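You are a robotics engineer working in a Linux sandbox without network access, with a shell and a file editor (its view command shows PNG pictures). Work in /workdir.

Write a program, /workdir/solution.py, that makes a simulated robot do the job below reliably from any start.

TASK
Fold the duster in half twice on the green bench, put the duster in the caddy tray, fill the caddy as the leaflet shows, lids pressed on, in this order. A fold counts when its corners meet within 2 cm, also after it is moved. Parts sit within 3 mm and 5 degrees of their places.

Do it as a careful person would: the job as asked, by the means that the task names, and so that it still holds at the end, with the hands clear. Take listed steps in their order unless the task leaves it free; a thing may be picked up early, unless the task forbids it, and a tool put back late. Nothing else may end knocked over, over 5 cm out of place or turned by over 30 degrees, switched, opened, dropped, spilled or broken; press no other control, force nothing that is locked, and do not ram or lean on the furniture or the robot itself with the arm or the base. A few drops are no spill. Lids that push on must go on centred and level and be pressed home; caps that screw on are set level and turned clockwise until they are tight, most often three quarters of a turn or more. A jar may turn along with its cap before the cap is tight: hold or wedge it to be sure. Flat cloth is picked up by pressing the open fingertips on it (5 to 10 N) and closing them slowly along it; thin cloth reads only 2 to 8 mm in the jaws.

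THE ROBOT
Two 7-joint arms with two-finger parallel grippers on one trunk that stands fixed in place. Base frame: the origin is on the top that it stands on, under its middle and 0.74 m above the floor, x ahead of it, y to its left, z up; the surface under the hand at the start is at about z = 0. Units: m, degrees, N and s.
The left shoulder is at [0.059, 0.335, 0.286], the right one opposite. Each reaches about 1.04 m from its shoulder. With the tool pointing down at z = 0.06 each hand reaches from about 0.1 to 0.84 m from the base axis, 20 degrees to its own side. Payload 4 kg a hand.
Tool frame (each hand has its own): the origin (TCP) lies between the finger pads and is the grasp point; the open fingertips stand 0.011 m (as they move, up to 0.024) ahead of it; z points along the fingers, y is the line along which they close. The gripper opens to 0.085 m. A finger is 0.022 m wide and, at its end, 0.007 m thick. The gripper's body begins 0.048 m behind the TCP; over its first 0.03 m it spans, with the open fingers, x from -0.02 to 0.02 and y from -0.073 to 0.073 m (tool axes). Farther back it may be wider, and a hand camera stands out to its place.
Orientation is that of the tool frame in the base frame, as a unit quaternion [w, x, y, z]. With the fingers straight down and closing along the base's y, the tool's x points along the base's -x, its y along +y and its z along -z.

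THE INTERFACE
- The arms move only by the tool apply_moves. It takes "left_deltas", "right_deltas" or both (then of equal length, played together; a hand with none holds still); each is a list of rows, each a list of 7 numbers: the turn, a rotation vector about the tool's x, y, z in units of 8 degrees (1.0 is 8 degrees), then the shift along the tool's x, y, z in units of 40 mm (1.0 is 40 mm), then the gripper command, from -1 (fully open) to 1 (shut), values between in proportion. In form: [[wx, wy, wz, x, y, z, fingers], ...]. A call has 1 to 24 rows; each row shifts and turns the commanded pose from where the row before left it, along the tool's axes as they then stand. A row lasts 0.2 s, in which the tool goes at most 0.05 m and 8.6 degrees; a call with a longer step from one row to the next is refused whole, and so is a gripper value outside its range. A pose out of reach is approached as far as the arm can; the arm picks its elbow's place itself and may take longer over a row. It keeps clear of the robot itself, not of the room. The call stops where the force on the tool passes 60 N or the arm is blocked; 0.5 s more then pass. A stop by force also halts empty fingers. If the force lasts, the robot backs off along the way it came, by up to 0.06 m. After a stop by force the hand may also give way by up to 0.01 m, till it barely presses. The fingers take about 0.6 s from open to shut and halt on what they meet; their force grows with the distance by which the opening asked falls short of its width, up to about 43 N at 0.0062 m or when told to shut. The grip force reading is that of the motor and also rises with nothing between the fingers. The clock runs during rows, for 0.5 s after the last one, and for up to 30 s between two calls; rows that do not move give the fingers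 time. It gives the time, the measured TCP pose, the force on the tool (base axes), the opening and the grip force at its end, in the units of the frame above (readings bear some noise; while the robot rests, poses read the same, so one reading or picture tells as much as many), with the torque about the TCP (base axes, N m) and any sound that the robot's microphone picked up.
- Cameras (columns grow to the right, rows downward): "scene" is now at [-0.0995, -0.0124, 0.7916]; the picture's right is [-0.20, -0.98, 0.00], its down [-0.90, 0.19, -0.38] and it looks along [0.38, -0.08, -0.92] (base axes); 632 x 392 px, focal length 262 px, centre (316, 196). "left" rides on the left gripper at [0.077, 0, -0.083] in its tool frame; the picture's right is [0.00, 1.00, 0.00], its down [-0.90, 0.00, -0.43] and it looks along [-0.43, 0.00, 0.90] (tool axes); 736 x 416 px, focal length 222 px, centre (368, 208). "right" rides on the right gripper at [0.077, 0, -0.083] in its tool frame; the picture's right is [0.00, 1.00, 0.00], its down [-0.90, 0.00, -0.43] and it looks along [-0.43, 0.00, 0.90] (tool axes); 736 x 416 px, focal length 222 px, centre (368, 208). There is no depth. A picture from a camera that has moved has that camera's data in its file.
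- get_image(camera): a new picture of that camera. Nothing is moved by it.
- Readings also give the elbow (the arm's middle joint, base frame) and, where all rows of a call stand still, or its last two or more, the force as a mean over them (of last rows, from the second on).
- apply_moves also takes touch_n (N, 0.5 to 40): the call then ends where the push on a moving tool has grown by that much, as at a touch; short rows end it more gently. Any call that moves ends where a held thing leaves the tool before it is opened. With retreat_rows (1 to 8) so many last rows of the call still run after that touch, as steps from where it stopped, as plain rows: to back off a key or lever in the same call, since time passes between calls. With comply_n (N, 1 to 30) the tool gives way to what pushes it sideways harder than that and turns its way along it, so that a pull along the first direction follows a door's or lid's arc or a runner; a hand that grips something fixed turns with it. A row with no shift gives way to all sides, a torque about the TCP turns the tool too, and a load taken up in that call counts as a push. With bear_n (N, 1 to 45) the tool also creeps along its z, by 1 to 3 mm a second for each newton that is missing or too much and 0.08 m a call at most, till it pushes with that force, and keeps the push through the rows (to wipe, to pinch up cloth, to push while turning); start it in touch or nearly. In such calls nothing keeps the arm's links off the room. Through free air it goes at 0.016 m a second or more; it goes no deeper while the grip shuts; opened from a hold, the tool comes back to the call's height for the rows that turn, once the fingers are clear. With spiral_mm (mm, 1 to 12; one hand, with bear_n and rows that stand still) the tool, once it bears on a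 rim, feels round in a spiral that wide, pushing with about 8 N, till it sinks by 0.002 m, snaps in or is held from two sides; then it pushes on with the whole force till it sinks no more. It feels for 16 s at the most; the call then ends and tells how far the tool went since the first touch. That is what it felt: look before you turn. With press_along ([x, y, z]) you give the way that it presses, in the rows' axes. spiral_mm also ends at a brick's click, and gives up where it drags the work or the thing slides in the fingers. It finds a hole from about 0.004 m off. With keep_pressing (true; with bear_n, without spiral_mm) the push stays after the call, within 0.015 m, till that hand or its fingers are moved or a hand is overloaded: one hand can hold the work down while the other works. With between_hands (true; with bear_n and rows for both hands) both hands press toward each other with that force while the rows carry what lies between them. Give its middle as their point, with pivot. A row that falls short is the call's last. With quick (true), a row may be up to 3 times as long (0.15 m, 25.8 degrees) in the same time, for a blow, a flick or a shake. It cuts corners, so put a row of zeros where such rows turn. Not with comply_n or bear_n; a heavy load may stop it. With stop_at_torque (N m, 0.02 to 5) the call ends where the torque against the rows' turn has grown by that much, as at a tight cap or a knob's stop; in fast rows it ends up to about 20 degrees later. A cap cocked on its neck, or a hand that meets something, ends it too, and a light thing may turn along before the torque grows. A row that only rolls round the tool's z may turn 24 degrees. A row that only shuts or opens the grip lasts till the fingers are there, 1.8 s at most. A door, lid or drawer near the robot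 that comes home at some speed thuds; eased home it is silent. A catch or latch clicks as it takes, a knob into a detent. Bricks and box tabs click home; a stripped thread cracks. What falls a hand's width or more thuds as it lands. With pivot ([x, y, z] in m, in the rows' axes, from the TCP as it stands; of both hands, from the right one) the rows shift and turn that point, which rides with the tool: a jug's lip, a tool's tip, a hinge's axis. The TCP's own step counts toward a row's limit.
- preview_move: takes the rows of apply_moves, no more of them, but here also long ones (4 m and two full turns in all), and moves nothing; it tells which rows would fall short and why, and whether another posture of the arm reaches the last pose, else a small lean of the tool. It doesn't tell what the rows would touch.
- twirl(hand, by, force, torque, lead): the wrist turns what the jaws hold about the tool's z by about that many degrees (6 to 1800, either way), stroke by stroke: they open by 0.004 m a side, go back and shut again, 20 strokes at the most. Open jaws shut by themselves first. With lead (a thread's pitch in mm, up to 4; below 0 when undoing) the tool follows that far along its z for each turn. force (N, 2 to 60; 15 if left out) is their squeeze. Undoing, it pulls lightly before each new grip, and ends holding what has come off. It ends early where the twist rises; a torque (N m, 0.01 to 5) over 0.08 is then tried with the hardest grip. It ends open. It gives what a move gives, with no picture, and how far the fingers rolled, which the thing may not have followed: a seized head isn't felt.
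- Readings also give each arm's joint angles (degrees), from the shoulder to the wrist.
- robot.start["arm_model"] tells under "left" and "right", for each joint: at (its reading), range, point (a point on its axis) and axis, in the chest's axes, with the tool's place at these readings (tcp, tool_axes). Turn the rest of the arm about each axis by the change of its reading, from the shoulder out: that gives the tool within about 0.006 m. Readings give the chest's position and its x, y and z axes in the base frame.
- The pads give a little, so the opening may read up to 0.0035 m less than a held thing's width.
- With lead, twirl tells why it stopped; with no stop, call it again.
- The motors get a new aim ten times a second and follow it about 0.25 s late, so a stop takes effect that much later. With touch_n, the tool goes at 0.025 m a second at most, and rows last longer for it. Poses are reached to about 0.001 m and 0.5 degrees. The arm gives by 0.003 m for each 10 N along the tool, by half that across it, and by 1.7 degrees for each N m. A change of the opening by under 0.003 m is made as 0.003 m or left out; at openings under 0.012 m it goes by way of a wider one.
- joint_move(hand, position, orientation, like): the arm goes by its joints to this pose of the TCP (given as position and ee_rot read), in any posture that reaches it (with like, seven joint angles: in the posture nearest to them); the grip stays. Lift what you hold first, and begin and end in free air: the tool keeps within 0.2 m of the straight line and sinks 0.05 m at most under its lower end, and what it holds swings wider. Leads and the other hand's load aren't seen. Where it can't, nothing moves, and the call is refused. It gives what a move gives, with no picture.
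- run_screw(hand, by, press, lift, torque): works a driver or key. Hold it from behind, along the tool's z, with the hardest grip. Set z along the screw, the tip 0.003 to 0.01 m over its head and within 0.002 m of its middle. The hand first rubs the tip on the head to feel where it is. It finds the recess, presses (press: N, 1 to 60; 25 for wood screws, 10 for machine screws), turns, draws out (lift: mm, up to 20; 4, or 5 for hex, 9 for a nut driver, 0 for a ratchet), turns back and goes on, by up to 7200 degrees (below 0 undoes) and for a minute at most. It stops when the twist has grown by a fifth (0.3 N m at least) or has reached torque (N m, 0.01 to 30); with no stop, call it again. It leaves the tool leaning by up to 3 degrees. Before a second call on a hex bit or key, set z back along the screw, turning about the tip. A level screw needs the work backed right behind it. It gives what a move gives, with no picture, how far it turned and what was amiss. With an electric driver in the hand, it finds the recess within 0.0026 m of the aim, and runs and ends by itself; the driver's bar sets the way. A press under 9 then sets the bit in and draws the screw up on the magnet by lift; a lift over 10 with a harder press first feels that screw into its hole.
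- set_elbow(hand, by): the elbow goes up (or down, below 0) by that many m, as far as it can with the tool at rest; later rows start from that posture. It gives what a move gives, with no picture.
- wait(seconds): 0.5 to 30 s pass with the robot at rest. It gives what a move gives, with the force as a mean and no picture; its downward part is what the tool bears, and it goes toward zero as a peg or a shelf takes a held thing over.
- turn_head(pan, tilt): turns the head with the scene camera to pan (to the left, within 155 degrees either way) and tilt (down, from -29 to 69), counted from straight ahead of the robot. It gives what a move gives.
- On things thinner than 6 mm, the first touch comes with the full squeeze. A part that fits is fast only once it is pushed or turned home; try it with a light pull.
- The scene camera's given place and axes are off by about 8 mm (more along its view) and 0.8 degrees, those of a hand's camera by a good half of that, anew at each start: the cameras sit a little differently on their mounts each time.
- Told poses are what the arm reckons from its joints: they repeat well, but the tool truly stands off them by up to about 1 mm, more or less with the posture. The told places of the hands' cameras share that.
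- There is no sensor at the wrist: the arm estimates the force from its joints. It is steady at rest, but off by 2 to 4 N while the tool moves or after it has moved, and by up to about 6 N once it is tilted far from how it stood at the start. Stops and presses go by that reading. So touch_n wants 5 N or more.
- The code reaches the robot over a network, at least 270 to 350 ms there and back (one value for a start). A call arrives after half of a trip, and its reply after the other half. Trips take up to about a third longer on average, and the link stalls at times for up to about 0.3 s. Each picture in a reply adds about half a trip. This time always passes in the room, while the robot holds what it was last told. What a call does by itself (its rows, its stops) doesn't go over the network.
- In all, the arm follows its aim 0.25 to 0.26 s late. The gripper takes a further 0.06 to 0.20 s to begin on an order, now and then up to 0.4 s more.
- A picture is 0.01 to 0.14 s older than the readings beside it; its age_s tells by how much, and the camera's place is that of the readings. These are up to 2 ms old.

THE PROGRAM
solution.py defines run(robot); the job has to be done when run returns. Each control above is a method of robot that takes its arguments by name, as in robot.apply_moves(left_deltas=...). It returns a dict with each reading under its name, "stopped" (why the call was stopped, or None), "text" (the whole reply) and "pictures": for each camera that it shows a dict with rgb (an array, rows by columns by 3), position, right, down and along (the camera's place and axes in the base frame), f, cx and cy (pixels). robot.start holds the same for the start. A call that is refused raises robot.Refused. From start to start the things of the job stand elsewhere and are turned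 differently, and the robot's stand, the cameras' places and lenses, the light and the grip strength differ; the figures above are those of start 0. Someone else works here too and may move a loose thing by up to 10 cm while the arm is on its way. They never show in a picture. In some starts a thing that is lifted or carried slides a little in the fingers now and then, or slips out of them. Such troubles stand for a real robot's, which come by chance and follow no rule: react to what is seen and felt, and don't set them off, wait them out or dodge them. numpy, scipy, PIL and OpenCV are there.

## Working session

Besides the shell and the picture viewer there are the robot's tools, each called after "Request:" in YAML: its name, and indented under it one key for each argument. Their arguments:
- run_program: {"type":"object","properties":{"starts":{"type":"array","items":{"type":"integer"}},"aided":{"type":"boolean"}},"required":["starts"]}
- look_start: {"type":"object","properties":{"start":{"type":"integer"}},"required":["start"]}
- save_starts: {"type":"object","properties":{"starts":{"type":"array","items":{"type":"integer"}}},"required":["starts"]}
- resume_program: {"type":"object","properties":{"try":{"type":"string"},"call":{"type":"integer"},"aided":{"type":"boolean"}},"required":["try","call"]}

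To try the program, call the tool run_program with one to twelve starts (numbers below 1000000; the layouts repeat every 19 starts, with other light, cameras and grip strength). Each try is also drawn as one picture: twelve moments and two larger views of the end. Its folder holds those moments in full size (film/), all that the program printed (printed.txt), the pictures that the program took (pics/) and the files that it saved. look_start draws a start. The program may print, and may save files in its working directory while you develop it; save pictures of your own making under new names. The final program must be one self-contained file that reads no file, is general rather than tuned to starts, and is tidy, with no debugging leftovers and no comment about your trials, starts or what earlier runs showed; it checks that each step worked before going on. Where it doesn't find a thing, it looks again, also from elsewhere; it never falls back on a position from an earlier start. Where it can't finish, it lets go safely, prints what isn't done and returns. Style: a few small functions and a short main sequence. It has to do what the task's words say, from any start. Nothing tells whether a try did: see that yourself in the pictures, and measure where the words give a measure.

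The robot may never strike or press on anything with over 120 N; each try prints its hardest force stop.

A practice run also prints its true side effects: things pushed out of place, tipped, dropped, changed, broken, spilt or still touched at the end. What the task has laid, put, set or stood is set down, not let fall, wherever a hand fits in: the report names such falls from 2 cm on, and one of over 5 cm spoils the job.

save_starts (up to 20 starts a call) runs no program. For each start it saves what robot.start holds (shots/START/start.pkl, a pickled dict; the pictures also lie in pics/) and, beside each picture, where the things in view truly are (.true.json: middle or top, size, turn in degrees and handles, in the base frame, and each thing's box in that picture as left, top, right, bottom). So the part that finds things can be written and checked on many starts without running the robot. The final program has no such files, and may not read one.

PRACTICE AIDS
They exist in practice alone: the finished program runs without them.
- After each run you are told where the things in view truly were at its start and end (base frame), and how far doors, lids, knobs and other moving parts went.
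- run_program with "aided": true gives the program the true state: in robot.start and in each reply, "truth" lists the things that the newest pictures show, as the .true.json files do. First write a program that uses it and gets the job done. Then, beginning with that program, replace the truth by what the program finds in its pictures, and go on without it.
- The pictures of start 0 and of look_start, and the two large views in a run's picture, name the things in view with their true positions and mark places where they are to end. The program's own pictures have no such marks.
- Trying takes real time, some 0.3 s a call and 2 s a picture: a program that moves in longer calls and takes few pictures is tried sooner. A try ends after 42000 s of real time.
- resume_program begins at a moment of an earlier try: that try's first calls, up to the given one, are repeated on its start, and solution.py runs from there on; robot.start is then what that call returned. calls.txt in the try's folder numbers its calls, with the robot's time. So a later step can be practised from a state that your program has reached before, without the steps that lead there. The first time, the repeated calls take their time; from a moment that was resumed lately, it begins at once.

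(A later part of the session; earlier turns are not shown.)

View /workdir/v/a.png

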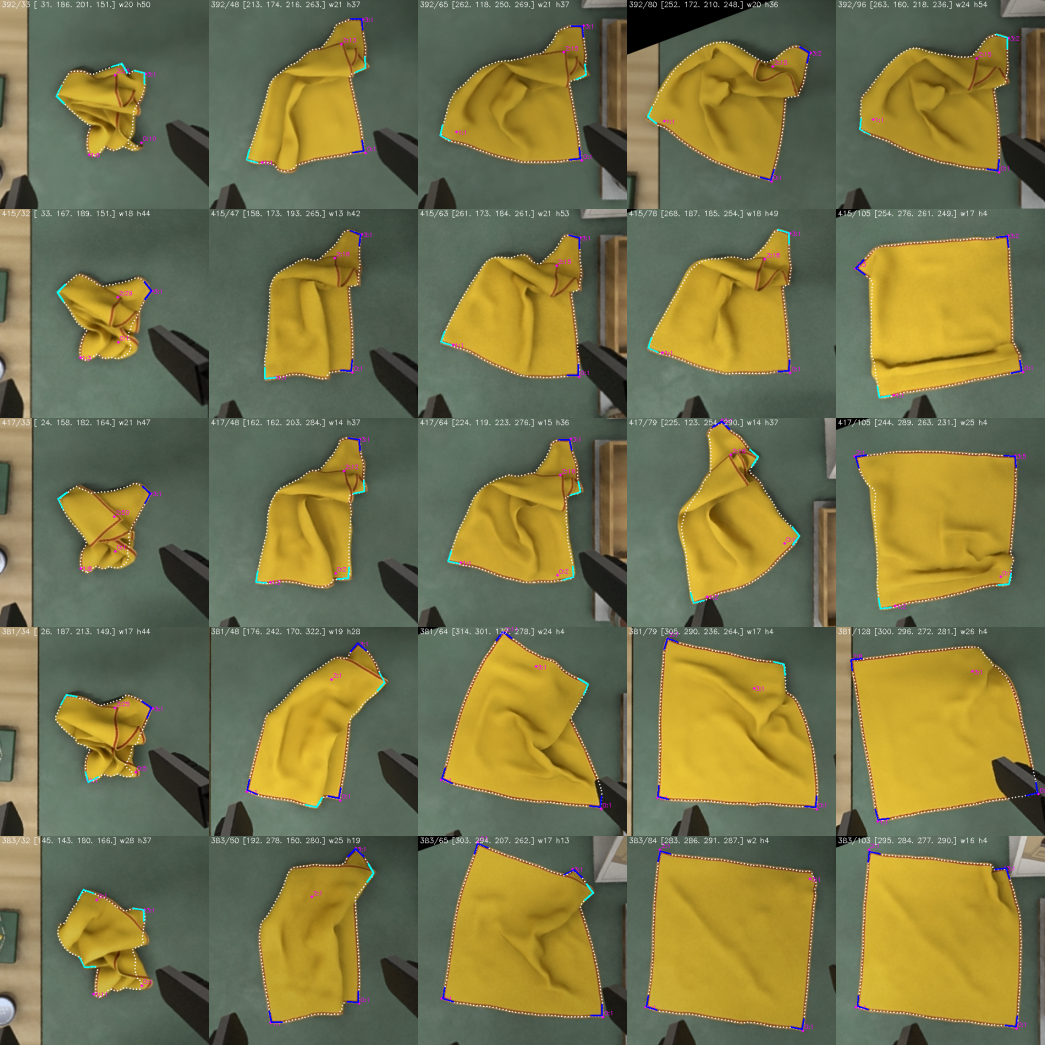

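```bash
cd /workdir && cat dev/views.py dev/seq.py dev/exp16.py dev/exp_res.py dev/exp19.py; cat dev/notes.py; python3 dev/seq.py 042 | cut -c1-400
```

```text
# calibrated overviews of recorded runs, cached: for key,P,d in views('029','030')
import sys,re,os; sys.path.insert(0,'/workdir/dev')
from t_top import *
def pair(r,n):
    I=[i for i,x in enumerate(r.shots) if x['cam']=='left' and x['call']<=n][-2:]
    d=[t for t in r.shots[I[-1]]['truth'] or [] if t['name']=='duster']
    return [r.pic(i) for i in I],(d[0] if d else None)
def opened(run):
    r=Rec(ns,run); L=open(run+'/log.txt').read(); v=np.array(eval(re.search(r'calibrate left (\[.*?\])',L)[1]))/1000
    i=[i for i,x in enumerate(r.shots) if x['cam']=='left'][0]; p=r.pic(i)
    r.rig.mount['left']=pose(apply(r.rig.tool('left'),CAMERA)-p.camera[:3,3]),nudge(v[3:])
    return r,L
def centre(P,d): return d['centre'] if d else TopView(P,P[1].camera[:3,3]*[1,1,0]).middle
def views(*runs):
    for run in sorted(sum([glob.glob(f'/workdir/runs/{x}_start*') for x in runs],[])):
        if "calibrate left" not in open(run+"/log.txt").read(): continue
        r,L=opened(run)
        for n in map(int,re.findall(r'VIEW (\d+)',L)):
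            P,d=pair(r,n); yield f"{run.split('start')[1]}/{n}",P,d
if __name__=='__main__':   # views.py RUN cols scale S:calls
    out=[]
    for arg in sys.argv[4:]:
        s,cs=arg.split(':'); r,L=opened(f'runs/{sys.argv[1]}_start{s}')
        for n in map(int,cs.split(',')):
            P,d=pair(r,n); V=TopView(P,centre(P,d)); out.append(show(V,P[1:],d and d['own_corners'],text=f'{s}/{n}'))
    k=float(sys.argv[3]); cv2.imwrite('v/a.png',cv2.resize(grid(out,int(sys.argv[2])),None,fx=k,fy=k,interpolation=cv2.INTER_AREA))
# seq.py RUN [starts] : one line per try with the course of the cloth work
import sys,re,glob
for run in sorted(glob.glob(f'runs/{sys.argv[1]}_start*'),key=lambda r:int(r.split('start')[1])):
    s=run.split('start')[1]
    if sys.argv[2:] and s not in sys.argv[2:]: continue
    out=[]
    for l in open(run+'/log.txt'):
        l=re.sub(r'^\[ *\d+\]','',l).strip()
        if m:=re.match(r'VIEW (\d+) t \d+ L (\w+)(.*)',l):
            o=re.search(r'open ([\d.]+)',l); g=re.search(r'GAP (\S+)',l)
            out.append(f"{m[1]}:"+(f"L{m[2]}" if m[2]!='None' else '')+(f"g{g[1]}" if g else o[1][1:] if o and o[1][0]=='0' else o[1] if o else '')+(h[1] if (h:=re.search(r'\] ([h-]+)$',l)) else ''))
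        elif l.startswith('DONE'): out.append(l)
        elif l.startswith('drag'): out.append('d')
        elif l.startswith('hung 0'): out.append('S')
        elif l.startswith('ACT'): out.append(l[4:])
        elif l.startswith(('TROUBLE','END','CRASH')): out.append('!'+('slip' if 'left the tool' in l else 'empty' if 'nothing' in l else ' '.join(l.split()[2:6])))
    out=[x for i,x in enumerate(out) if not i or x!=out[i-1]]
    print(s,' '.join(out)[:700])
EX={'n':0}
_overview=overview
def overview(*a,**k):
    EX['n']+=1
    if EX['n']>30: raise SystemExit
    return _overview(*a,**k)
def fill_caddy(rig): pass
_run=run
def run(robot):
    import resource
    with suppress(SystemExit): _run(robot)
    log('RSS',resource.getrusage(resource.RUSAGE_SELF).ru_maxrss//1000)
import os,re,glob
def resumed(robot,src):
    """rig for a resumed try"""
    st0=pickle.load(open(f'/workdir/runs/{src}/calls.pkl','rb'))[2]; robot.start.update(arm_model=st0['arm_model'])
    rig=Rig(Spy(robot)); rig.robot.get_image(camera='scene')
    c=level(true_things(rig,'care caddy')[0]['centre']); L=true_things(rig,'caddy leaflet')[0]['centre'][1]-c[1]; rig.room=Room(pose(c),pose(c),(L-.225,L+.225))
    text=open(f'/workdir/runs/{src}/log.txt').read()
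    for h in HANDS:
        v=np.array(eval(re.search(r'calibrate '+h+r' (\[.*?\])',text)[1]))/1000
        shot=rig.robot.get_image(camera=h)['pictures'][h]
        rig.mount[h]=pose(apply(rig.tool(h),CAMERA)-shot['position']),nudge(v[3:])
    rig.robot.get_image(camera='left')
    return rig,level(true_things(rig,'duster')[0]['centre'])
def guarded(f):
    def run(robot):
        try: f(robot)
        except Exception:
            import traceback; log('CRASH',traceback.format_exc())
    return run
def shake(rig,steps):
    rows={h:np.array([[0,0,0,*(rig.tool(h)[:3,:3].T@np.array(s)/.04),1] for s in steps]) for h in HANDS}
    rig.play(rows,quick=True)
    rig.robot.wait(seconds=1)
def spread(rig, view, left, right, flip=-1):
    line = left.point - right.point
    sides = np.array([left.sides_by(-line), right.sides_by(line)])
    tips = np.array([level(left.point), level(right.point)]) + 0.02 * sides[:, 0] + 0.045 * sides[:, 1]
    whole, close, first = left.hemmed and right.hemmed, norm(tips[0] - tips[1]) < 0.125, norm(tips[0] - tips[1])
    first, widest = np.clip(first, 0.15 * whole, 0.244), 0.244
    yaws = np.array([bearing(line) + (bearing(side) - bearing(line) + 90) % 180 + 90 for side in sides[:, 0]]) - [0, 180 * close]
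    way = flip*heading(5) * np.sign(np.cross(line, sides[:, 1].sum(axis=0))[2])
    start = np.minimum(beside(rig, 0.44, 0.455), (1, 0.305, 0)) - 0.195 * way
    def held(span, *path):
        return holding(rig, [abreast(start + gone * way, height, span * heading(95), close) for gone, height in path], square=len(path) > 1)
    def top(span): return held(span, (0, 0.282))[0]
    def down(span):
        return [*(held(span, point)[0] for point in ((0.005, 0.242), (0.04, 0.217), (0.08, 0.187))),
                *held(span, (0.235, 0.055), (0.275, 0.03), (0.28, 0.012))]
    mid=level(start+0.19*way)
    midway = holding(rig, [abreast(mid, 0.29, first * heading(95), close)])[0]
    up = [upright(rig, tips + 0.04 * Z, yaws), holding(rig, [abreast((tips.mean(axis=0) + mid) / 2, 0.19, first * unit(unit(line) + Y), close)])[0], midway]
    onward = [*up, top(widest), *down(widest)]
    pinch(rig, view, upright(rig, tips, yaws, square=True), onward)
    carry(rig, up, 0.12)
    cnote(rig, 'up', HANDS)
    rig.robot.wait(seconds=4); cnote(rig, 'waited', HANDS)
    for tag,steps in (('x4',[.04*X,-.08*X,.08*X,-.08*X,.08*X,-.08*X,.04*X]),('x7',[.07*X,-.14*X,.14*X,-.14*X,.14*X,-.14*X,.07*X]),
                      ('x2row',[.07*X,0*X,-.14*X,0*X,.14*X,0*X,-.14*X,0*X,.07*X])):
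        shake(rig,steps); cnote(rig,tag,HANDS); rig.robot.get_image(camera='right'); rig.robot.get_image(camera='scene')
    carry(rig,[top(widest)])
    cnote(rig,'top',HANDS)
    D=down(widest); carry(rig,D)
    cnote(rig,'down',HANDS)
    release(rig,stepped(D[-1],0.02*way,0.03*way+0.02*Z,0.03*way+0.07*Z))
    return start + 0.15 * way
@guarded
def run(robot):
    rig,m=resumed(robot,'040_start373')
    view=overview(rig,m); vnote(rig,view)
    for l,r in edge_pairs(view,True):
        if l.hemmed and r.hemmed:
            with suppress(NoRoom):
                m=spread(rig,view,l,r); break
    view=overview(rig,m); vnote(rig,view)
STARTS={0: [0.4246, 0.1769, 0.2967], 1: [0.4418, 0.1262, 0.2593], 2: [0.4563, 0.056, 0.2677], 3: [0.4394, 0.1358, 0.2863], 4: [0.4511, 0.089, 0.2742], 5: [0.4522, 0.0832, 0.3067], 6: [0.3758, 0.0249, 0.2672], 7: [0.4154, 0.1979, 0.2984], 8: [0.3738, 0.0318, 0.3255], 9: [0.4453, 0.1134, 0.2506], 10: [0.5443, 0.2646, 0.2614], 11: [0.4461, 0.1124, 0.2299], 12: [0.5435, 0.009, 0.3041], 13: [0.4335, 0.1531, 0.2801], 14: [0.5361, 0.0898, 0.2304], 15: [0.3685, 0.0771, 0.3325], 16: [0.4225, 0.181, 0.3017], 17: [0.4461, 0.1124, 0.2301], 18: [0.5351, 0.0937, 0.2929]}
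def which(rig): return min(STARTS,key=lambda s:norm(np.subtract(STARTS[s],rig.robot.start['left_position'])))
def mm(a): return str(np.round(np.array(a)*1000).astype(int).tolist()).replace(', ',',')
def tc(rig):
    t=true_things(rig,'duster') if rig.robot.truth else None
    return (np.array(t[0]['own_corners']),t[0]) if t else (None,None)
def cnote(rig,tag,hands,cam='left'):
    if not rig.robot.truth: return
    rig.robot.get_image(camera=cam); C,t=tc(rig)
    if C is None: return
    log('   ',tag,rig.robot.n,[rig.width(h) for h in hands],mm(C-tips_of(rig,list(hands))[0]*[1,1,0]))
def vnote(rig,view):
    C,t=tc(rig); s=''; layers=view.layers
    if C is not None:
        D=norm(C[:,None]-C); s=f"open {t['lies_open']} "
        if layers==2: s+='GAP '+mm([np.sort(D[i])[1] for i in (1,3)])+' z'+mm(C[:,2])
        elif layers==4 or D.max()<.08: s+='GAP '+mm(D.max())+' '+mm(C-C[2]*[1,1,0])
        elif t['lies_open']>.8: s+='off '+mm([norm((C-q)[:,:2]).min() for q in view.quad])+' z'+mm(C[:,2])+' '+''.join('h' if c.hemmed else '-' for c in view.corners)
        else: s+=' '.join(f"{np.argmin(norm(C-c.point))}{'h' if c.hemmed else '-'}{norm(C-c.point).min()*1000:.0f}" for c in view.corners)
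    log('VIEW',rig.robot.n,'t',round(rig.robot.t),'L',layers,mm(view.middle[:2]-[0,rig.room.board[1,3]]),*([mm(view.size),'bl',mm(view.blunt),'w',mm(view.waviness),'hem',mm(view.hem_depth)] if view.waviness<.03 else []),s)
def truth_of(rig,part,m):
    T=rig.robot.truth or []; T=T['things'] if isinstance(T,dict) else T
    T=[t for t in T if t['name'].split()[-1]==part.name.split()[-1] and t['name'].split()[0] in('small','polish','shine') and ('bottle' not in part.name or part.name in t['name'])]
    return min(T,key=lambda t:norm(m-t['centre'])) if T else None
def note(rig,tag,part,frame,q,ref):
    m=part.middle(frame); T=truth_of(rig,part,m)
    log(' ',tag,rig.robot.n,'q',round(q,2),'d',((m-part.middle(ref))*1000).round(1),'ang',round(angle_between(frame[:3,2],ref[:3,2]),1),*(['true-est',((T['centre']-m)*1000).round(1),'tilt',T['tilt']] if T else []))
def xnote(rig):
    if not rig.robot.truth: return log('DONE',round(rig.robot.t))
    rig.robot.get_image(camera='scene'); T=rig.robot.truth; c=np.array([t for t in T if t['name']=='care caddy'][0]['centre']); out=[]
    for p in rig.parts:
        g=level(c)+p.middle(p.home); t=truth_of(rig,p,g); out.append(f"{norm(g-t['centre'])*1000:.0f}/{t['tilt']}" if t else '?')
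    C,t=tc(rig); log('DONE',round(rig.robot.t),*out,*(['gap',mm(norm(C[:,None]-C).max()),mm(np.subtract(t['centre'],c))] if t else []))
def pnote(rig,part):
    if not rig.robot.truth: return
    if part.frame is None: return log('  est none',part.name)
    m=part.middle(part.frame); T=truth_of(rig,part,m)
    log('  est',part.name,mm(m-rig.room.board[:3,3]),'tilt',round(angle_between(part.frame[:3,2],Z)),'dir',round(bearing(part.frame[:3,2])),*(['true-est',mm(T['centre']-m),T['tilt'],T['yaw']] if T else []))
381 34:.2 d 48:.47 d 64:.71 d 79:.84h-hh d 94:.85h-hh d 109:.87h-hh d 128:.94hhh d 143:.94hhh d 158:.93hhh d 177:.94hhh SF+[28,25] 200:.85h--h d 215:.86h--h S-[20,39] 245:.85hhhh d 260:.99hhhh 293:L2g[5,4] 328:L4g16 349:g23 H[39] 365:.29 d 380:.29 s7+[76,36] !slip 414:.26 d 429:.33 d 443:.27 d 458:.32 d 473:.36 d 488:.39 s13-[45,25] 518:.48 d 534:.48 s18+[25,31] 562:.87hhh d 581:.97hhh- d 596:.97h
383 32:.23 d 50:.54 d 65:.8 d 84:.96hhh d 103:.95hhhh d 118:.98hhhh d 137:.96hhhh 164:L2g[8,25] 200:L4g22 221:L4g22 DONE 887 2/0 2/0 1/0 1/0 1/0 1/0 1/0 1/0 1/0 gap 22 [4,88,-5]
392 33:.21 d 48:.44 d 65:.51 d 80:.54 d 96:.55 s18-[40,32] 123:.86hhh d 139:.86hhh d 154:.97hhh d 169:.97hhh d 184:.99hhhh 208:L2g[10,7] 243:L4g42 262:L4g18 DONE 1057 1/0 1/0 0/0 0/0 0/0 1/0 1/0 1/0 0/0 gap 18 [3,90,-4]
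396 29:.2 d 44:.45 d 59:.64 d 75:.65 s19-[56,26] 102:.9hhhh d 117:.98hhhh 141:L2g[5,7] 176:L4g14 195:L4g11 DONE 939 2/0 1/0 2/0 0/0 1/0 1/0 1/0 2/0 1/0 gap 10 [-2,84,-4]
398 29:.2 d 44:.41 d 59:.46 d 74:.47 s15-[27,23] 100:.75 d 115:.9hh-- d 130:.86hh-- d 145:.8 d 160:.79 s17F-[20,20] 186:.77 d 201:.77 !empty 232:.73 d 250:.75 s14+[43,74] 284:.73 d 299:.85-hh d 314:.84-hh s20-[23,55] 340:.77 d 355:.83-hhh d 370:.84-hhh s16+[23,20] 397:.7 d 412:.72 s20-[23,70] !slip 439:.16 d 453:.17 H[62] 470:.25 d 485:.28 H[51] 501:.3 d 516:.36 d 531:.39 s11-[20,59] 559:.49 d 574
402 29:.23 d 43:.54 d 59:.79 d 74:.96hhhh d 89:.94hhhh d 104:.98hhhh d 119:.95hhhh S-[43,23] 144:.81-hhh d 162:.99hhhh 190:L2g[9,4] 227:L4g14 248:L4g10 DONE 956 1/0 1/0 0/0 0/0 1/0 1/0 0/0 1/0 1/0 gap 9 [4,91,-4]
411 30:.21 d 45:.45 d 60:.51 d 75:.76 d 90:.95hh d 105:.96hhh d 120:.97hh d 135:.98hhh SF-[24,24] 163:.84-hh- d 179:.84-hh- S+[24,24] 205:.84hhhh d 221:.99hhhh 245:L2g[8,7] 280:L4g15 299:L4g15 DONE 1117 1/0 2/0 1/0 1/0 0/0 0/0 1/0 1/0 1/0 gap 16 [7,85,-4]
415 32:.2 d 47:.4 d 63:.52 d 78:.53 s20-[56,24] 105:.79 d 121:.9hh- d 136:.89hhh- d 151:.9hhh- d 166:.79 s21F+[36,20] 191:.73 d 206:.75 s22-[41,32] 234:.77 d 249:.9hh- d 264:.91hh- S+[24,24] 289:.81hhhh d 304:.9hhhh d 320:.98hhhh 344:L2g[9,5] 379:L4g33 398:L4g20 DONE 1265 1/0 1/0 1/0 1/0 1/0 1/0 1/0 2/0 1/0 gap 21 [5,87,-4]
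417 33:.2 d 48:.4 d 64:.46 d 79:.46 s15-[65,36] 105:.78 d 122:.9-hh- d 137:.91hhh- d 152:.93hhh- d 167:.84-h-- s18F+[60,20] 192:.76 d 207:.76 S-[53,32] 232:.9hhhh d 247:.99hhhh 271:L2g[4,5] 306:L4g18 325:L4g17 DONE 1102 1/0 1/0 1/0 0/0 1/0 0/0 1/0 1/0 1/0 gap 17 [2,87,-4]
430 33:.21 d 48:.44 d 65:.51 d 80:.85hhh d 95:.92h--h d 110:.89hh-- d 126:.91hh-- d 141:.92hh-- SF-[56,24] 167:.83-hh- d 182:.85-hh- s20-[24,52] !slip 210:.18 d 225:.21 d 240:.21 H[44] 257:.35 d 272:.37 H[24] 288:.4 d 304:.45 d 319:.62 d 334:.73 d 349:.75 d 365:.75 d 379:.74 s21F+[24,48] 404:.8 d 420:.83-h d 435:.84h s19-[24,48] 461:.79 d 476:.97hhhh d 491:.99hhhh 515:L2g[4,8] 550:g56 d
436 29:.2 d 44:.38 d 60:.47 d 75:.46 s15-[40,64] 101:.76 d 116:.79 d 131:.83hhh- d 146:.8 d 161:.82hhh- d 176:.8 SF-[24,20] 199:.84-hh- d 214:.86-hh- H[79] 250:.38 d 265:.38 H[48] 281:.26 d 299:.31 d 314:.33 H[20] 330:.42 d 346:.39 S+[24,59] 372:.62 d 387:.77 d 402:.85hhh d 417:.86h-hh d 435:.87hhh d 449:.86h-hh SF+[24,24] 472:.82h--h d 487:.83h--h S-[15,24] 514:.88hhhh d 532:.97hhhh d 547:.98hhhh
```

```bash
cd /workdir && cat dev/t_top.py dev/t_zoom.py; cat src/20_arm.py | head -60; grep -n "drag\|VIEW" runs/042_start381/log.txt | head -12 | cut -c1-170;  grep -n "drag\|VIEW" runs/042_start415/log.txt | head -8 | cut -c1-170
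```

```text
import sys; sys.path.insert(0,'/workdir/dev')
from rec import *
ns=load_src(); globals().update({k:v for k,v in ns.items() if k[:2]!='__'})
def show(V,pics,truth=None,half=.19,scale=1,text=''):
    st=np.arange(half,-half,-.001/scale); g=np.stack(np.meshgrid(st,st,[0],indexing='ij'),-1)[:,:,0]+level(V.middle,V.origin[2])
    im=np.mean([sample(bgr(p),p.project(g)) for p in pics],0).astype(np.uint8); px=lambda P:(half-(np.array(P)-V.middle)[...,[1,0]])*1000*scale
    dots(im,px(V.outline[::6]),(255,255,255))
    if truth is not None:
        for k,q in enumerate(px(truth)): dots(im,q,(255,0,255),r=2); cv2.putText(im,f'{k}:{truth[k][2]*1000:.0f}',tuple((q+[3,-3+8*(k%2)]).astype(int)),0,.35,(255,0,255),1)
    for c in V.corners:
        for s in c.sides: cv2.line(im,tuple(px(c.point).astype(int)),tuple(px(c.point+.02*s).astype(int)),(255,0,0) if c.hemmed else (255,255,0),2)
    cv2.putText(im,f'{text} {(V.size*1000).round()} w{V.waviness*1000:.0f} h{V.hem_depth*1000:.0f}',(3,12),0,.42,(255,255,255),1); return im
def grid(ims,n):
    ims=ims+[ims[0]*0]*(-len(ims)%n); return np.vstack([np.hstack(ims[i:i+n]) for i in range(0,len(ims),n)])
if __name__=='__main__':
    out=[]
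    for run in sorted(glob.glob('runs/013_start*'))+sorted(glob.glob('runs/012_start[0125]')):
        r=Rec(ns,run); I=[i for i,x in enumerate(r.shots) if x['cam']=='left' and x['meta']['position'][2]>.3 and x['meta']['position'][1]>.2]
        if not I: continue
        r.pic(I[0])
        for i in I[-1:] if '013' in run else I:
            p=r.pic(i); d=[t for t in r.shots[i]['truth'] if t['name']=='duster'][0]; V=TopView([p],d['centre']); out.append(show(V,[p],d['own_corners'],text=run[5:]))
            print(run[5:],[((np.array(c.info[0])*100).astype(int).tolist(),round(c.info[1]),round(1000*norm(c.point-d['own_corners']).min())) for c in V.free_corners()])
    cv2.imwrite('v/a.png',grid(out[:20],5))
# t_zoom.py RUN x0,y0,x1,y1 scale cols S:calls ...
import sys; sys.path.insert(0,'/workdir/dev')
from t_top import *
x0,y0,x1,y1=map(int,sys.argv[2].split(',')); k=float(sys.argv[3]); out=[]
for arg in sys.argv[5:]:
    run,cs=arg.split(':'); r=Rec(ns,f'runs/{sys.argv[1]}_start{run}'); want=set()
    for c in cs.split(','): a=c.split('-'); want|=set(range(int(a[0]),int(a[-1])+1))
    for x in r.shots:
        if x['call'] in want:
            im=cv2.resize(cv2.imread(x['file'])[y0:y1,x0:x1],None,fx=k,fy=k,interpolation=cv2.INTER_CUBIC); im=(255*(im/255.)**.75).astype(np.uint8); cv2.putText(im,f"{run}/{x['call']} {x['cam']}",(3,14),0,.5,(255,255,255),1); out.append(im)
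cv2.imwrite('v/a.png',grid(out,min(len(out),int(sys.argv[4]))))
# ---------------------------------------------------------------- the arms and the room

FULL_OPEN = 0.085


def fingertip(opening):
    """How far the fingertips stand ahead of the TCP."""
    return float(np.interp(opening, [0, 0.02, 0.04, 0.06, 0.075, 0.085], [0.0245, 0.0242, 0.0227, 0.0195, 0.0153, 0.011]))


def hand_balls(opening):
    """The gripper and its camera as balls (x, y, z, radius) in the tool frame."""
    half, tip = opening / 2, fingertip(opening)
    finger = [(x, half + 0.004 + 0.12 * back, tip - 0.004 - back, 0.004 + 0.12 * back)
              for back in (0, 0.008, 0.017, 0.027) for x in (-0.007 + 0.12 * back, 0.007 - 0.12 * back)]
    finger += [(0, half + 0.014, tip - 0.045, 0.015), (0, 0.034 + half / 2, tip - 0.07, 0.017),
               (0, 0.05, -0.078, 0.02), (0.05, 0.028, -0.16, 0.032), (0.085, 0.01, -0.09, 0.027)]
    finger = np.array(finger)
    return np.vstack([finger, finger * [1, -1, 1, 1], [(0, 0, -0.085, 0.039), (0, 0, -0.125, 0.042)]])


class Arm:
    """Kinematics of one arm; every method takes whole batches of joint angles."""

    def __init__(self, model, chest):
        self.zero = np.radians(model["at"])
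        self.low, self.high = np.radians(model["range"]).T
        self.points, self.axes = np.add(model["point"], chest), unit(model["axis"])
        self.tool = pose(np.add(model["tcp"], chest), Rotation.from_matrix(np.transpose(model["tool_axes"])).as_matrix())
        self.twists = np.zeros((7, 4, 4))
        self.twists[:, :3, :3] = np.cross(np.eye(3), self.axes[:, None])
        self.twists[:, :3, 3] = np.cross(self.points, self.axes)

    def forward(self, q):
        angle = (q - self.zero)[..., None, None]
        links = np.eye(4) + np.sin(angle) * self.twists + (1 - np.cos(angle)) * (self.twists @ self.twists)
        for i in range(1, 7):
            links[:, i] = links[:, i - 1] @ links[:, i]
        points = (links[..., :3, :3] @ self.points[..., None])[..., 0] + links[..., :3, 3]
        return links[:, 6] @ self.tool, points, (links[..., :3, :3] @ self.axes[..., None])[..., 0]

    def solve(self, goal, q, rounds):
        """Move the joints as little as possible towards the goal, as the arm itself does."""
        for _ in range(rounds):
            tool, points, axes = self.forward(q)
            twist = Rotation.from_matrix(goal[:3, :3] @ np.swapaxes(tool[:, :3, :3], 1, 2)).as_rotvec()
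            error = np.c_[goal[:3, 3] - tool[:, :3, 3], 0.3 * twist]
            if norm(error).max() < 3e-4:
                break
            effect = np.concatenate([np.cross(axes, tool[:, None, :3, 3] - points), 0.3 * axes], axis=2)
            step = (effect @ np.linalg.solve(np.swapaxes(effect, 1, 2) @ effect + 1e-4 * np.eye(6), error[..., None]))[..., 0]
            q = np.clip(q + step / np.maximum(1, np.abs(step).max(1, keepdims=True) / 0.4), self.low, self.high)
        return q, norm(error) < 1e-3

    def postures(self, goal):
        """A spread of elbow-up postures that reach the goal."""
        seeds = np.random.default_rng(0).uniform([-90, 10, -60, 60, -120, -20, -170], [90, 60, 60, 120, 120, 90, 170], (60, 7))
        q, reached = self.solve(goal, np.radians(seeds), 30)
        return q[reached & (self.forward(q)[1][:, 3, 2] > 0.33)]

5:[  124] VIEW 34 t 104 L None [395,512] [28,186,213,149] bl [1,2,43,15] w 17 hem 45 open 0.2 3h3 1-5
6:[  124]   drag [439,427] [650,350]
9:[  168] VIEW 48 t 128 L None [490,444] [175,241,172,323] bl [19,24,12,42] w 19 hem 28 open 0.47 0-45 0h4 3-85 3h1 1h2
10:[  168]   drag [368,398] [280,230]
13:[  214] VIEW 64 t 159 L None [407,363] [314,301,136,278] bl [15,15,18,3] w 24 hem 4 open 0.71 0h3 3-101 2h9 1h2
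14:[  214]   drag [589,399] [650,560]
17:[  251] VIEW 79 t 185 L None [496,451] [305,290,237,264] bl [19,4,9,9] w 16 hem 4 open 0.84 off [17,3,10,75] z[1,1,7,1] h-hh
18:[  251]   drag [358,299] [278,215]
21:[  282] VIEW 94 t 210 L None [411,363] [305,293,228,275] bl [15,4,5,5] w 17 hem 4 open 0.85 off [12,2,5,71] z[1,1,7,1] h-hh
22:[  282]   drag [582,478] [650,560]
25:[  315] VIEW 109 t 237 L None [494,441] [304,293,246,270] bl [15,3,6,18] w 18 hem 4 open 0.87 off [13,3,6,81] z[1,1,7,1] h-hh
26:[  315]   drag [370,577] [289,580]
5:[  109] VIEW 32 t 79 L None [372,499] [34,167,188,151] bl [2,0,27,12] w 17 hem 44 open 0.2 3h2 2-113
6:[  109]   drag [413,413] [650,350]
9:[  157] VIEW 47 t 103 L None [520,424] [159,172,193,265] bl [1,4,2,15] w 13 hem 43 open 0.4 0h3 3h2 1-20
10:[  157]   drag [415,355] [280,230]
13:[  209] VIEW 63 t 134 L None [384,323] [261,172,184,261] bl [21,13,6,1] w 21 hem 53 open 0.52 0h2 3h2 1-22
14:[  209]   drag [333,471] [280,560]
17:[  240] VIEW 78 t 157 L None [338,418] [268,186,185,255] bl [13,21,3,0] w 19 hem 49 open 0.53 0h3 3-2 1-28
23:[  412] VIEW 105 t 218 L None [460,424] [254,276,261,249] bl [0,6,15,3] w 17 hem 4 open 0.79 0h3 3h1 2h2 1-27
```

```bash
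cd /workdir && cat src/30_rig.py; sed -n 1,75p src/40_see.py
```

```text
class Rig:
    """The robot with what it knows of its surroundings: it plans, moves and looks."""

    def __init__(self, robot):
        self.robot, self.state = robot, robot.start
        self.arms = {h: Arm(robot.start["arm_model"][h], robot.start["chest position"]) for h in HANDS}
        self.opening = dict.fromkeys(HANDS, FULL_OPEN)      # the opening last asked for
        self.mount = {}                                     # corrections before and after a camera's told place
        self.white = {}                                     # each camera's white balance
        self.room, self.parts, self.heard = None, [], []

    def tool(self, hand):
        w, x, y, z = self.state[hand + "_ee_rot"]
        return pose(self.state[hand + "_position"], Rotation.from_quat([x, y, z, w]).as_matrix())

    def joints(self, hand):
        return np.radians(self.state[hand + "_joint angles"])

    def width(self, hand):
        return self.state[hand + "_grip_width"]

    def force(self, hand):
        return np.array(self.state[hand + "_wrist_force"])

    # planning

    def body(self, hand, q):
        tool, points, _ = self.arms[hand].forward(q)
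        return arm_balls(points[:, [1, 3, 5]], tool, hand_balls(self.opening[hand]))

    def gaps(self, centres, radii, ignore=()):
        """Smallest gap from sets of balls to the room and the loose things."""
        distances = [self.room.distance(centres)]
        for part in self.parts:
            if part.frame is not None and part not in ignore:
                distances.append(part.shape.solids[0].distance(apply(inv(part.frame), centres)))
        return (np.min(distances, axis=0) - radii).min(axis=-1)

    def own_gaps(self, centres, radii):
        """Smallest gap from an arm to both shoulder columns and to itself."""
        columns = np.array([self.arms[h].points[1] - Z * z for h in HANDS for z in np.arange(0, 0.29, 0.04)])
        return np.minimum(ball_gap(centres[:, 11:], radii[11:], columns, np.full(len(columns), 0.056)),
                          ball_gap(centres[:, 21:], radii[21:], centres[:, :7], np.full(7, 0.055)))

    def clearance(self, hand, q, ignore=()):
        """Smallest gap to the room, the loose things and the robot itself, per posture. Parts or hands may be ignored."""
        centres, radii = self.body(hand, q)
        gaps, other = [self.gaps(centres, radii, ignore), self.own_gaps(centres, radii)], HANDS[hand == "left"]
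        if other not in ignore:
            gaps.append(ball_gap(centres, radii + 0.01, *self.body(other, self.joints(other)[None])))
        return np.min(gaps, axis=0)

    def stances(self, holds, square):
        """Poses for a series of holds, each of which gives per hand the place of the shut fingertips, yaw, lean and roll.

        As far as reach and room demand, a hand leans and rolls further, by the same all through; a square hand only leans.
        Also gives the worst shortfall, in metres."""
        hands, shut = list(holds[0]), hand_balls(0.02)[hand_balls(0.02)[:, 2] < -0.015]

        def poses(extra):
            return [np.array([pose(tip, downward(yaw, lean + more[0], roll + more[1])) @ pose(-Z * fingertip(0))
                              for tip, yaw, lean, roll in (hold[hand] for hold in holds)])
                    for hand, more in zip(hands, extra.reshape(-1, 2) * [1, not square])]

        def shortfalls(extra):
            bodies, short = [], []
            for hand, tools in zip(hands, poses(extra)):
                joints = self.arms[hand].elbow_up(tools)
                centres, radii = arm_balls(joints, tools, shut)
                span = norm(joints[:, 2] - joints[:, 0])
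                short += [span - 0.68, 0.31 - span, 0.012 - (self.room.distance(centres) - radii).min(axis=1)]
                bodies += [centres, radii]
            return np.maximum(short + ([0.03 - ball_gap(*bodies)] if len(hands) > 1 else []), 0).ravel()

        extra = optimize.least_squares(lambda x: np.r_[x, 5000 * shortfalls(x)], np.zeros(2 * len(hands)), max_nfev=40).x
        return [dict(zip(hands, frames)) for frames in zip(*poses(extra))], shortfalls(extra).max()

    def follow(self, hand, q, rows, gap, ignore=()):
        """Trace rows from each posture; gives the postures on the way and the joint slack (below 0: no good)."""
        arm, trace, fine = self.arms[hand], [q], np.ones(len(q), bool)
        for frame in rows[1:]:
            q = q.copy()
            if fine.any():
                q[fine], fine[fine] = arm.solve(frame, q[fine], 6)
            fine &= np.abs(q - trace[-1]).max(axis=1) < 0.45
            trace.append(q)
        trace, ramp = np.stack(trace, axis=1), 0.003 * (np.arange(len(rows)) - 2)
        slack = np.where(fine, arm.slack(trace[:, 1:]).min(axis=1), -1)
        for i in np.flatnonzero(slack > 0):
            gaps = self.clearance(hand, trace[i], ignore)
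            if (gaps < np.minimum(gap, np.minimum(gaps[0] + ramp, max(gaps[-1], 0.007) + ramp[::-1]))).any():
                slack[i] = -1
        return trace, slack

    def traces(self, hand, rows, ignore=()):
        """The ways in which the arm can play these rows, best first, and their merits."""
        arm, q = self.arms[hand], self.arms[hand].postures(rows[0])
        q = q[(arm.slack(q) > 0) & (self.clearance(hand, q, ignore) > 0.002)] if len(q) else q
        if len(q) == 0:
            return q[:, None], []
        trace, slack = self.follow(hand, q, rows, -0.002, ignore)
        elbows = arm.forward(trace.reshape(-1, 7))[1][:, 3].reshape(len(q), -1, 3)
        merit = (np.minimum(slack, 20) + 40 * elbows[:, 0, 2] + 400 * self.room.distance(elbows).min(axis=1).clip(max=0.125)
                 - 3 * np.abs(q - self.joints(hand)).max(axis=1))
        order = [i for i in np.argsort(-merit) if slack[i] > 0]
        return trace[order], merit[order]

    def way(self, hand, frames, ignore=()):
        """A clear way to the first pose, in a posture from which straight moves lead through the others, or None.

        It has three parts: straight legs, postures to swing through, and straight legs again."""
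        here, q, work = self.tool(hand), self.joints(hand)[None], rough_rows(frames)[0]
        for top in (0, 0.1, 0.135, 0.17, 0.22):
            legs = [raised(here, top), raised(frames[0], top), frames[0]]
            trace, slack = self.follow(hand, q, rough_rows([here, *legs])[0], 0.012)
            if slack[0] > 0 and self.follow(hand, trace[:, -1], work, -0.002, ignore)[1][0] > 2:
                return legs, [], []
        for start, end in ((0.15, 0.15), (0.15, 0), (0, 0.15), (0.25, 0.15)):
            trace, slack = self.follow(hand, q, rough_rows([here, raised(here, start)])[0], 0.012)
            goals = self.traces(hand, rough_rows([raised(frames[0], end), *frames])[0], ignore)[0][:, 0]
            if (slack[0] > 0 or start == 0) and (swings := self.swing_route(hand, trace[0, -1], goals)):
                return [raised(here, start)], swings, [raised(frames[0], end), frames[0]]
        return None

    def paired_postures(self, paths):
        """Postures from which both arms can play their paths together without meeting."""
        options = [self.traces(h, rows, ignore=HANDS) for h, rows in zip(HANDS, rough_rows(*(paths[h] for h in HANDS)))]
        bodies = [[self.body(h, trace[::2]) for trace in traces[:20]] for h, (traces, _) in zip(HANDS, options)]
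        best, chosen = -np.inf, None
        for (i, left), (j, right) in itertools.product(*map(enumerate, bodies)):
            merit = options[0][1][i] + options[1][1][j]
            if merit + 30 > best and (gap := ball_gap(*left, *right).min()) > 0.012 and merit + min(500 * gap, 30) > best:
                best, chosen = merit + min(500 * gap, 30), {"left": options[0][0][i, 0], "right": options[1][0][j, 0]}
        return chosen

    def swing_route(self, hand, q, goals):
        """Postures, joined by clear joint moves, that lead from one to any of the goal postures."""
        if len(goals) == 0:
            return None
        arm, rng = self.arms[hand], np.random.default_rng(1)
        gaps = [self.clearance(hand, p[None])[0] for p in (q, goals[0])]

        def clear(a, b, margin):
            path = np.linspace(a, b, 3 + int(np.abs(b - a).max() / 0.06))
            away = np.minimum(np.abs(path - q).max(axis=1), np.abs(path[:, None] - np.array(goals)).max(axis=2).min(axis=1))
            return (self.clearance(hand, path) > np.minimum(margin, min(gaps) - 0.004 + 0.1 * away)).all()

        for goal in goals[:8]:
            if clear(q, goal, 0.025):
                return [goal]
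        for margin in (0.025, 0.008):
            trees = [[q]], [[goal] for goal in goals[:8]]    # routes that lead away from either end
            for attempt in range(500):
                middle = q + rng.random() * (goals[attempt % len(goals[:8])] - q) + np.radians([0, -15, 0, 0, 0, 0, 0])
                via = np.clip(middle + rng.normal(0, 0.15 + attempt / 700, 7), arm.low + 0.2, arm.high - 0.2)
                if self.clearance(hand, via[None])[0] > margin:
                    nearest = [sorted(tree, key=lambda route: len(route) + 2 * norm(route[-1] - via))[:2] for tree in trees]
                    out, back = (next((route + [via] for route in routes if clear(route[-1], via, margin)), None) for routes in nearest)
                    if out and back:
                        return out[1:-1] + back[::-1]
                    if out or back:
                        trees[not out].append(out or back)
        return None

    # moving

    def command(self, hand):
        return 1 - 2 * self.opening[hand] / FULL_OPEN

    def play(self, rows, **options):
        """Run rows, and make sure that nothing cut them short but a touch or a seat that they felt for."""
        for first in range(0, len(next(iter(rows.values()))), 24):
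            self.state = self.robot.apply_moves(
                **{h + "_deltas": np.asarray(r, float)[first:first + 24].tolist() for h, r in rows.items()}, **options)
            self.heard.append(str(self.state.get("heard")))
            stop = self.state["stopped"] or next((f"{k}: {v}" for k, v in self.state.items() if "out of reach" in k), None)
            if stop and ("as much as was asked" in stop or "it sank" in stop):
                return True
            if stop:
                raise (Slipped if "left the tool" in stop else Trouble)(stop)
        return False

    def glide(self, paths, speed=0.15, spin=30, **options):
        """Move hands together along straight legs, starting and ending gently. Tells whether a touch ended it."""
        frames = spaced([np.array([self.tool(h), *p]) for h, p in paths.items()], speed, spin, ease="touch_n" not in options)
        rows = {}
        for hand, path in zip(paths, frames):
            steps = inv(path[:-1]) @ path[1:]
            rows[hand] = np.c_[Rotation.from_matrix(steps[:, :3, :3]).as_rotvec(degrees=True) / 8, steps[:, :3, 3] / 0.04,
                               np.full(len(steps), self.command(hand))]
        return self.play(rows, **options)

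    def jaws(self, openings, rows=1, **options):
        """Bring the fingers to these openings, spread over so many rows."""
        moves = {}
        for hand, opening in openings.items():
            before = 1 - 2 * min(self.width(hand), FULL_OPEN) / FULL_OPEN
            self.opening[hand] = opening
            moves[hand] = np.c_[np.zeros((rows, 6)), np.linspace(before, self.command(hand), rows + 1)[1:].clip(-1, 1)]
        self.play(moves, **options)

    def swing(self, hand, goal):
        """Go to a posture by the joints, in pieces short enough to stay near the straight line."""
        q = self.joints(hand)
        tools = self.arms[hand].forward(np.linspace(q, goal, 15))[0]
        line = np.linspace(tools[0, :3, 3], tools[-1, :3, 3], 15)
        if norm(tools[:, :3, 3] - line).max() > 0.14 or tools[:, 2, 3].min() < line[:, 2].min() - 0.035:
            self.swing(hand, (q + goal) / 2)
            return self.swing(hand, goal)
        x, y, z, w = Rotation.from_matrix(tools[-1, :3, :3]).as_quat().tolist()
        try:
            self.state = self.robot.joint_move(hand=hand, position=tools[-1, :3, 3].tolist(), orientation=[w, x, y, z],
                                               like=np.degrees(goal).tolist())
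        except self.robot.Refused as refusal:
            raise Trouble(f"joint move refused: {refusal}") from None
        if self.state["stopped"]:
            raise Trouble(self.state["stopped"])

    def go(self, hand, way):
        before, swings, after = way
        if len(before) and np.abs(np.array(before) - self.tool(hand)).max() > 0.002:
            self.glide({hand: before}, 0.2, 40)
        for q in swings:
            self.swing(hand, q)
        if len(after):
            self.glide({hand: after}, 0.2, 40)

    def travel(self, hand, *frames, ignore=()):
        """Go through free air to the first pose, ready to go on through the others."""
        if not (way := self.way(hand, frames, ignore)):
            raise NoRoom(f"the {hand} arm has no clear way to {frames[0][:3, 3].round(2)}")
        self.go(hand, way)

    def line_up(self, paths):
        """Bring one hand or both to the start of their paths."""
        if len(paths) == 1:
            return self.travel(*paths, *next(iter(paths.values())))
        goals = self.paired_postures(paths)
        for hand in HANDS:
            if not goals or not (swings := self.swing_route(hand, self.joints(hand), [goals[hand]])):
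                raise NoRoom("the arms cannot work together there")
            self.go(hand, ([], swings, paths[hand][:1]))

    def settle(self, hand, frame, within=0.0005):
        """Take out what is left of the error after a move."""
        for _ in range(3):
            error = inv(self.tool(hand)) @ frame
            if norm(error[:3, 3]) < within and Rotation.from_matrix(error[:3, :3]).magnitude() < 12 * within:
                return
            self.glide({hand: [frame]}, 0.05, 15)


# ---------------------------------------------------------------- pictures

# Shades as seen against the grey board: log brightness, log red/green, log green/blue, then the spread of each.
SHADES = [("green", (-0.60, -0.16, 0.14), (0.35, 0.05, 0.045)),
          ("grey", (0.05, 0.00, 0.00), (0.28, 0.02, 0.02)),
          ("cream", (-0.08, 0.035, 0.08), (0.30, 0.02, 0.03)),
          ("wood", (-0.18, 0.21, 0.39), (0.28, 0.04, 0.07)), ("shadow", (-0.85, 0.26, 0.45), (0.30, 0.04, 0.07)),
          ("amber", (-0.62, 0.31, 0.90), (0.28, 0.04, 0.20)), ("amber", (-0.55, 0.27, 0.60), (0.28, 0.04, 0.10)),
          ("yellow", (-0.15, 0.20, 1.00), (0.35, 0.05, 0.25)),
          ("blue", (-0.66, -0.38, -0.30), (0.30, 0.13, 0.08)),
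          ("red", (-0.80, 0.82, 0.12), (0.30, 0.16, 0.08)),
          ("brown", (-0.90, 0.34, 0.25), (0.32, 0.07, 0.07)), ("brown", (-0.45, 0.24, 0.10), (0.22, 0.06, 0.05)),
          ("brown", (-0.02, 0.11, 0.02), (0.20, 0.035, 0.025)),
          ("black", (-1.25, 0.03, 0.02), (0.35, 0.035, 0.045)), ("black", (-1.90, 0.13, 0.13), (0.45, 0.06, 0.07)),
          ("black", (-0.55, 0.015, -0.025), (0.25, 0.02, 0.02))]
METAL, WOOD, GOLD = "grey or cream", "wood or shadow", "yellow or amber or wood or shadow or cream"
COLOURS = [*dict.fromkeys(name for name, _, _ in SHADES), METAL, WOOD, GOLD, "amber or cream", "blue or cream", "cream or cream"]


@dataclass
class Picture:
    """One camera picture, white-balanced, with the camera's place."""
    rgb: np.ndarray
    camera: np.ndarray
    focal: float
    centre: np.ndarray
    free: np.ndarray    # pixels that the robot's own hands do not cover

    def project(self, points):
        local = (np.asarray(points) - self.camera[:3, 3]) @ self.camera[:3, :3]
        return local[..., :2] / np.maximum(local[..., 2:], 1e-3) * self.focal + self.centre

    def rays(self, pixels):
        flat = (np.asarray(pixels) - self.centre) / self.focal
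        return unit(np.concatenate([flat, np.ones_like(flat[..., :1])], axis=-1) @ self.camera[:3, :3].T)

    def on_level(self, pixels, height):
        rays = self.rays(pixels)
        return self.camera[:3, 3] + rays * (height - self.camera[2, 3]) / np.minimum(rays[..., 2:], -1e-3)

    def cells(self, pixels):
        """Row and column indices; what falls outside lands on the border, which is never free."""
        return tuple((pixels[..., 1 - k] + 0.5).clip(0, self.free.shape[k] - 1).astype(int) for k in (0, 1))

    @cached_property
    def chances(self):
        """How likely each pixel is to have each of the colours."""
        tones = np.log(cv2.GaussianBlur(self.rgb, (0, 0), 0.7) + 0.04) @ np.float32([[1 / 3, 1, 0], [1 / 3, -1, 1], [1 / 3, 0, -1]])
        likely = [(1 + np.square(tones - np.float32(mean)) @ np.float32(spread) ** -2 / 8) ** -6 for _, mean, spread in SHADES]
        total = sum(likely) + 1e-4
        return np.array([np.float16(sum(odds for odds, shade in zip(likely, SHADES) if shade[0] in colour) / total) for colour in COLOURS])

    def chance(self, colour):
        return np.float32(self.chances[COLOURS.index(colour)])


def sample(image, pixels):
    """Image values at pixel places of any shape; 0 outside the image."""
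    pixels = np.asarray(pixels, np.float32)
    flat = pixels.reshape(-1, 2)
    padded = np.r_[flat, np.zeros((512 - len(flat) % 512, 2), np.float32)].reshape(-1, 512, 2)
    values = cv2.remap(image.astype(np.float32, copy=False), padded, None, cv2.INTER_LINEAR)
    return values.reshape(-1, *image.shape[2:])[:len(flat)].reshape(*pixels.shape[:-1], *image.shape[2:])


def blobs(mask, smallest=1):
    """Connected parts of a mask, largest first."""
    count, labels, stats, _ = cv2.connectedComponentsWithStats(mask.astype(np.uint8))
    areas = stats[:, cv2.CC_STAT_AREA]
    return [labels == i for i in sorted(range(1, count), key=lambda i: -areas[i]) if areas[i] >= smallest]


def grown(mask, by):
    disc = cv2.getStructuringElement(cv2.MORPH_ELLIPSE, (2 * abs(by) + 1,) * 2)
    return (cv2.dilate if by > 0 else cv2.erode)(mask.astype(np.uint8), disc) > 0
```

```bash
cd /workdir && cat > dev/t_first.py <<'EOF'
import sys; sys.path.insert(0,'/workdir/dev')
from views import *
got={}
for run in sorted(glob.glob('runs/04[0-2]_start*')+glob.glob('runs/03[5-9]_start*'),reverse=True):
    s=int(run.split('start')[1]); L=open(run+'/log.txt').read()
    if s%19 in got or 'calibrate left' not in L or 'open' not in L: continue
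    got[s%19]=run
out=[]
for k in sorted(got):
    r,L=opened(got[k]); n=int(re.findall(r'VIEW (\d+)',L)[int(sys.argv[1])]); P,d=pair(r,n); V=TopView(P,centre(P,d))
    im=show(V,P[1:],d and d['own_corners'],half=float(sys.argv[2]),scale=float(sys.argv[3]),text=''); im[:16]=0; cv2.putText(im,f'L{k} {got[k][5:]}/{n}',(3,12),0,.42,(255,255,255),1); out.append(im)
cv2.imwrite('v/a.png',grid(out,5)); print(len(out))
EOF
python3 dev/t_first.py 0 .11 1.25
```

```text
19
```

View /workdir/v/a.png

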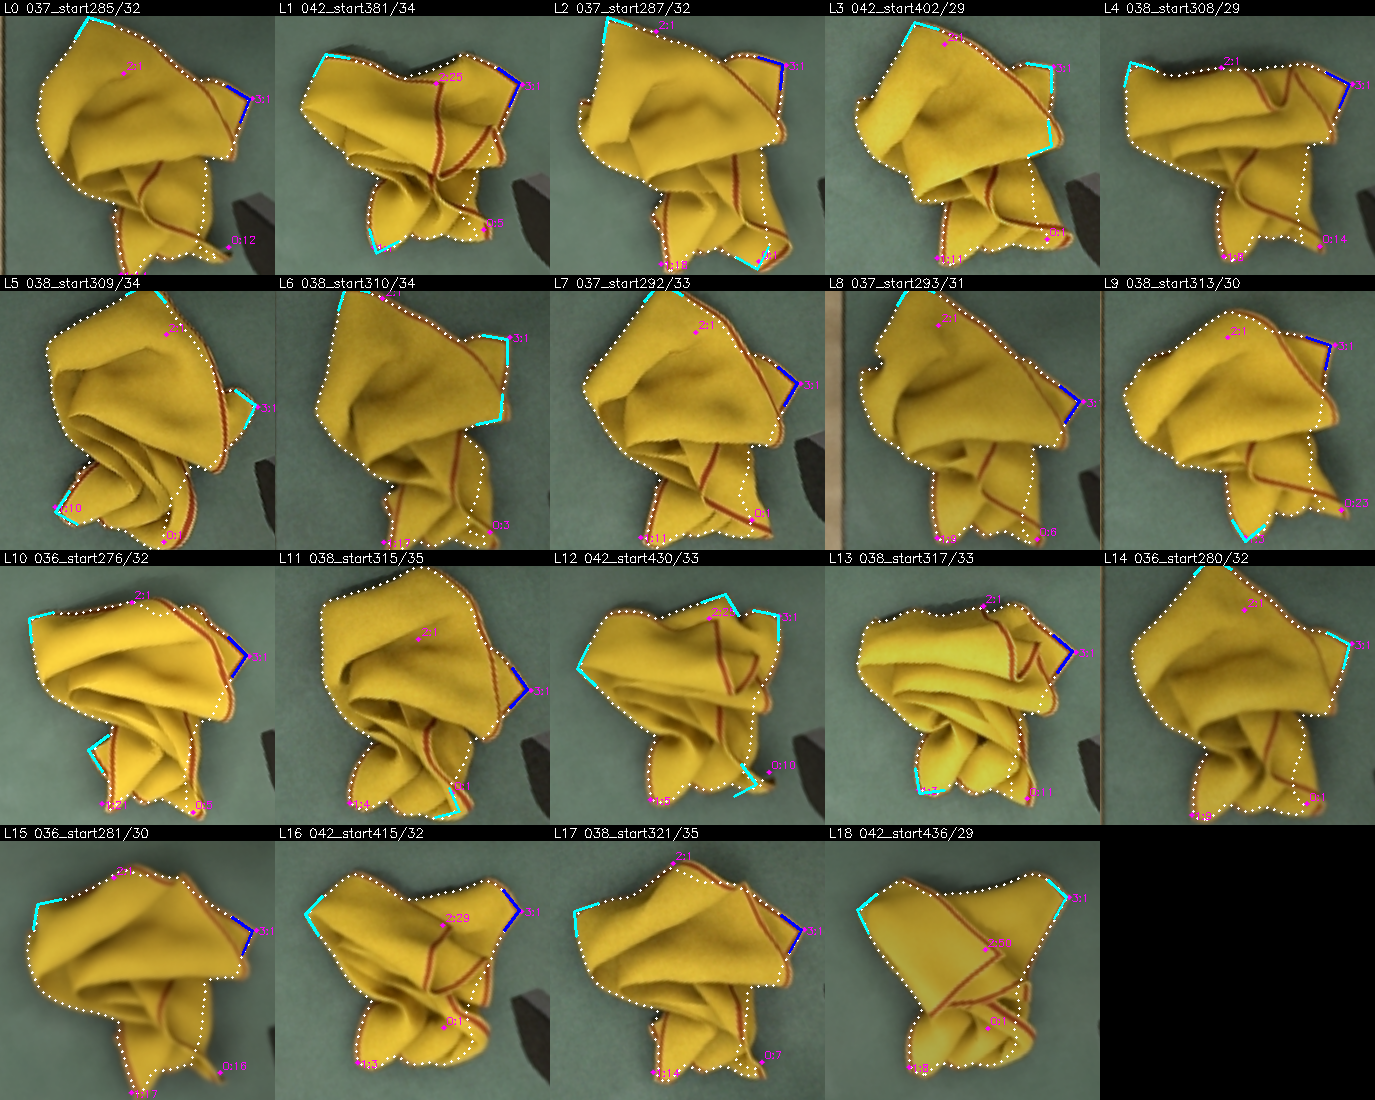

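```bash
cd /workdir && cat > dev/t_flap.py <<'EOF'
import sys; sys.path.insert(0,'/workdir/dev')
from views import *
out=[]
for arg in sys.argv[2:]:
    s,cs=arg.split(':'); r,L=opened(f'runs/{sys.argv[1]}_start{s}')
    for n in map(int,cs.split(',')):
        P,d=pair(r,n); c=np.array(d['own_corners'][2])
        for p in P:
            u,v=p.project(c).astype(int); im=cv2.resize(bgr(p)[max(v-50,0):v+50,u-50:u+50].astype(np.uint8),(300,300),interpolation=cv2.INTER_CUBIC); im=np.ascontiguousarray(im[::-1,::-1]) if 0 else im
            cv2.putText(im,f'{s}/{n} z{c[2]*1000:.0f}',(3,12),0,.42,(255,255,255),1); cv2.circle(im,(150,150),2,(255,0,255),-1); out.append(im)
cv2.imwrite('v/a.png',grid(out,4))
EOF
python3 dev/t_flap.py 042 381:34,48 392:33,48 415:32,47 417:33,48
```

```text
(no output)
```

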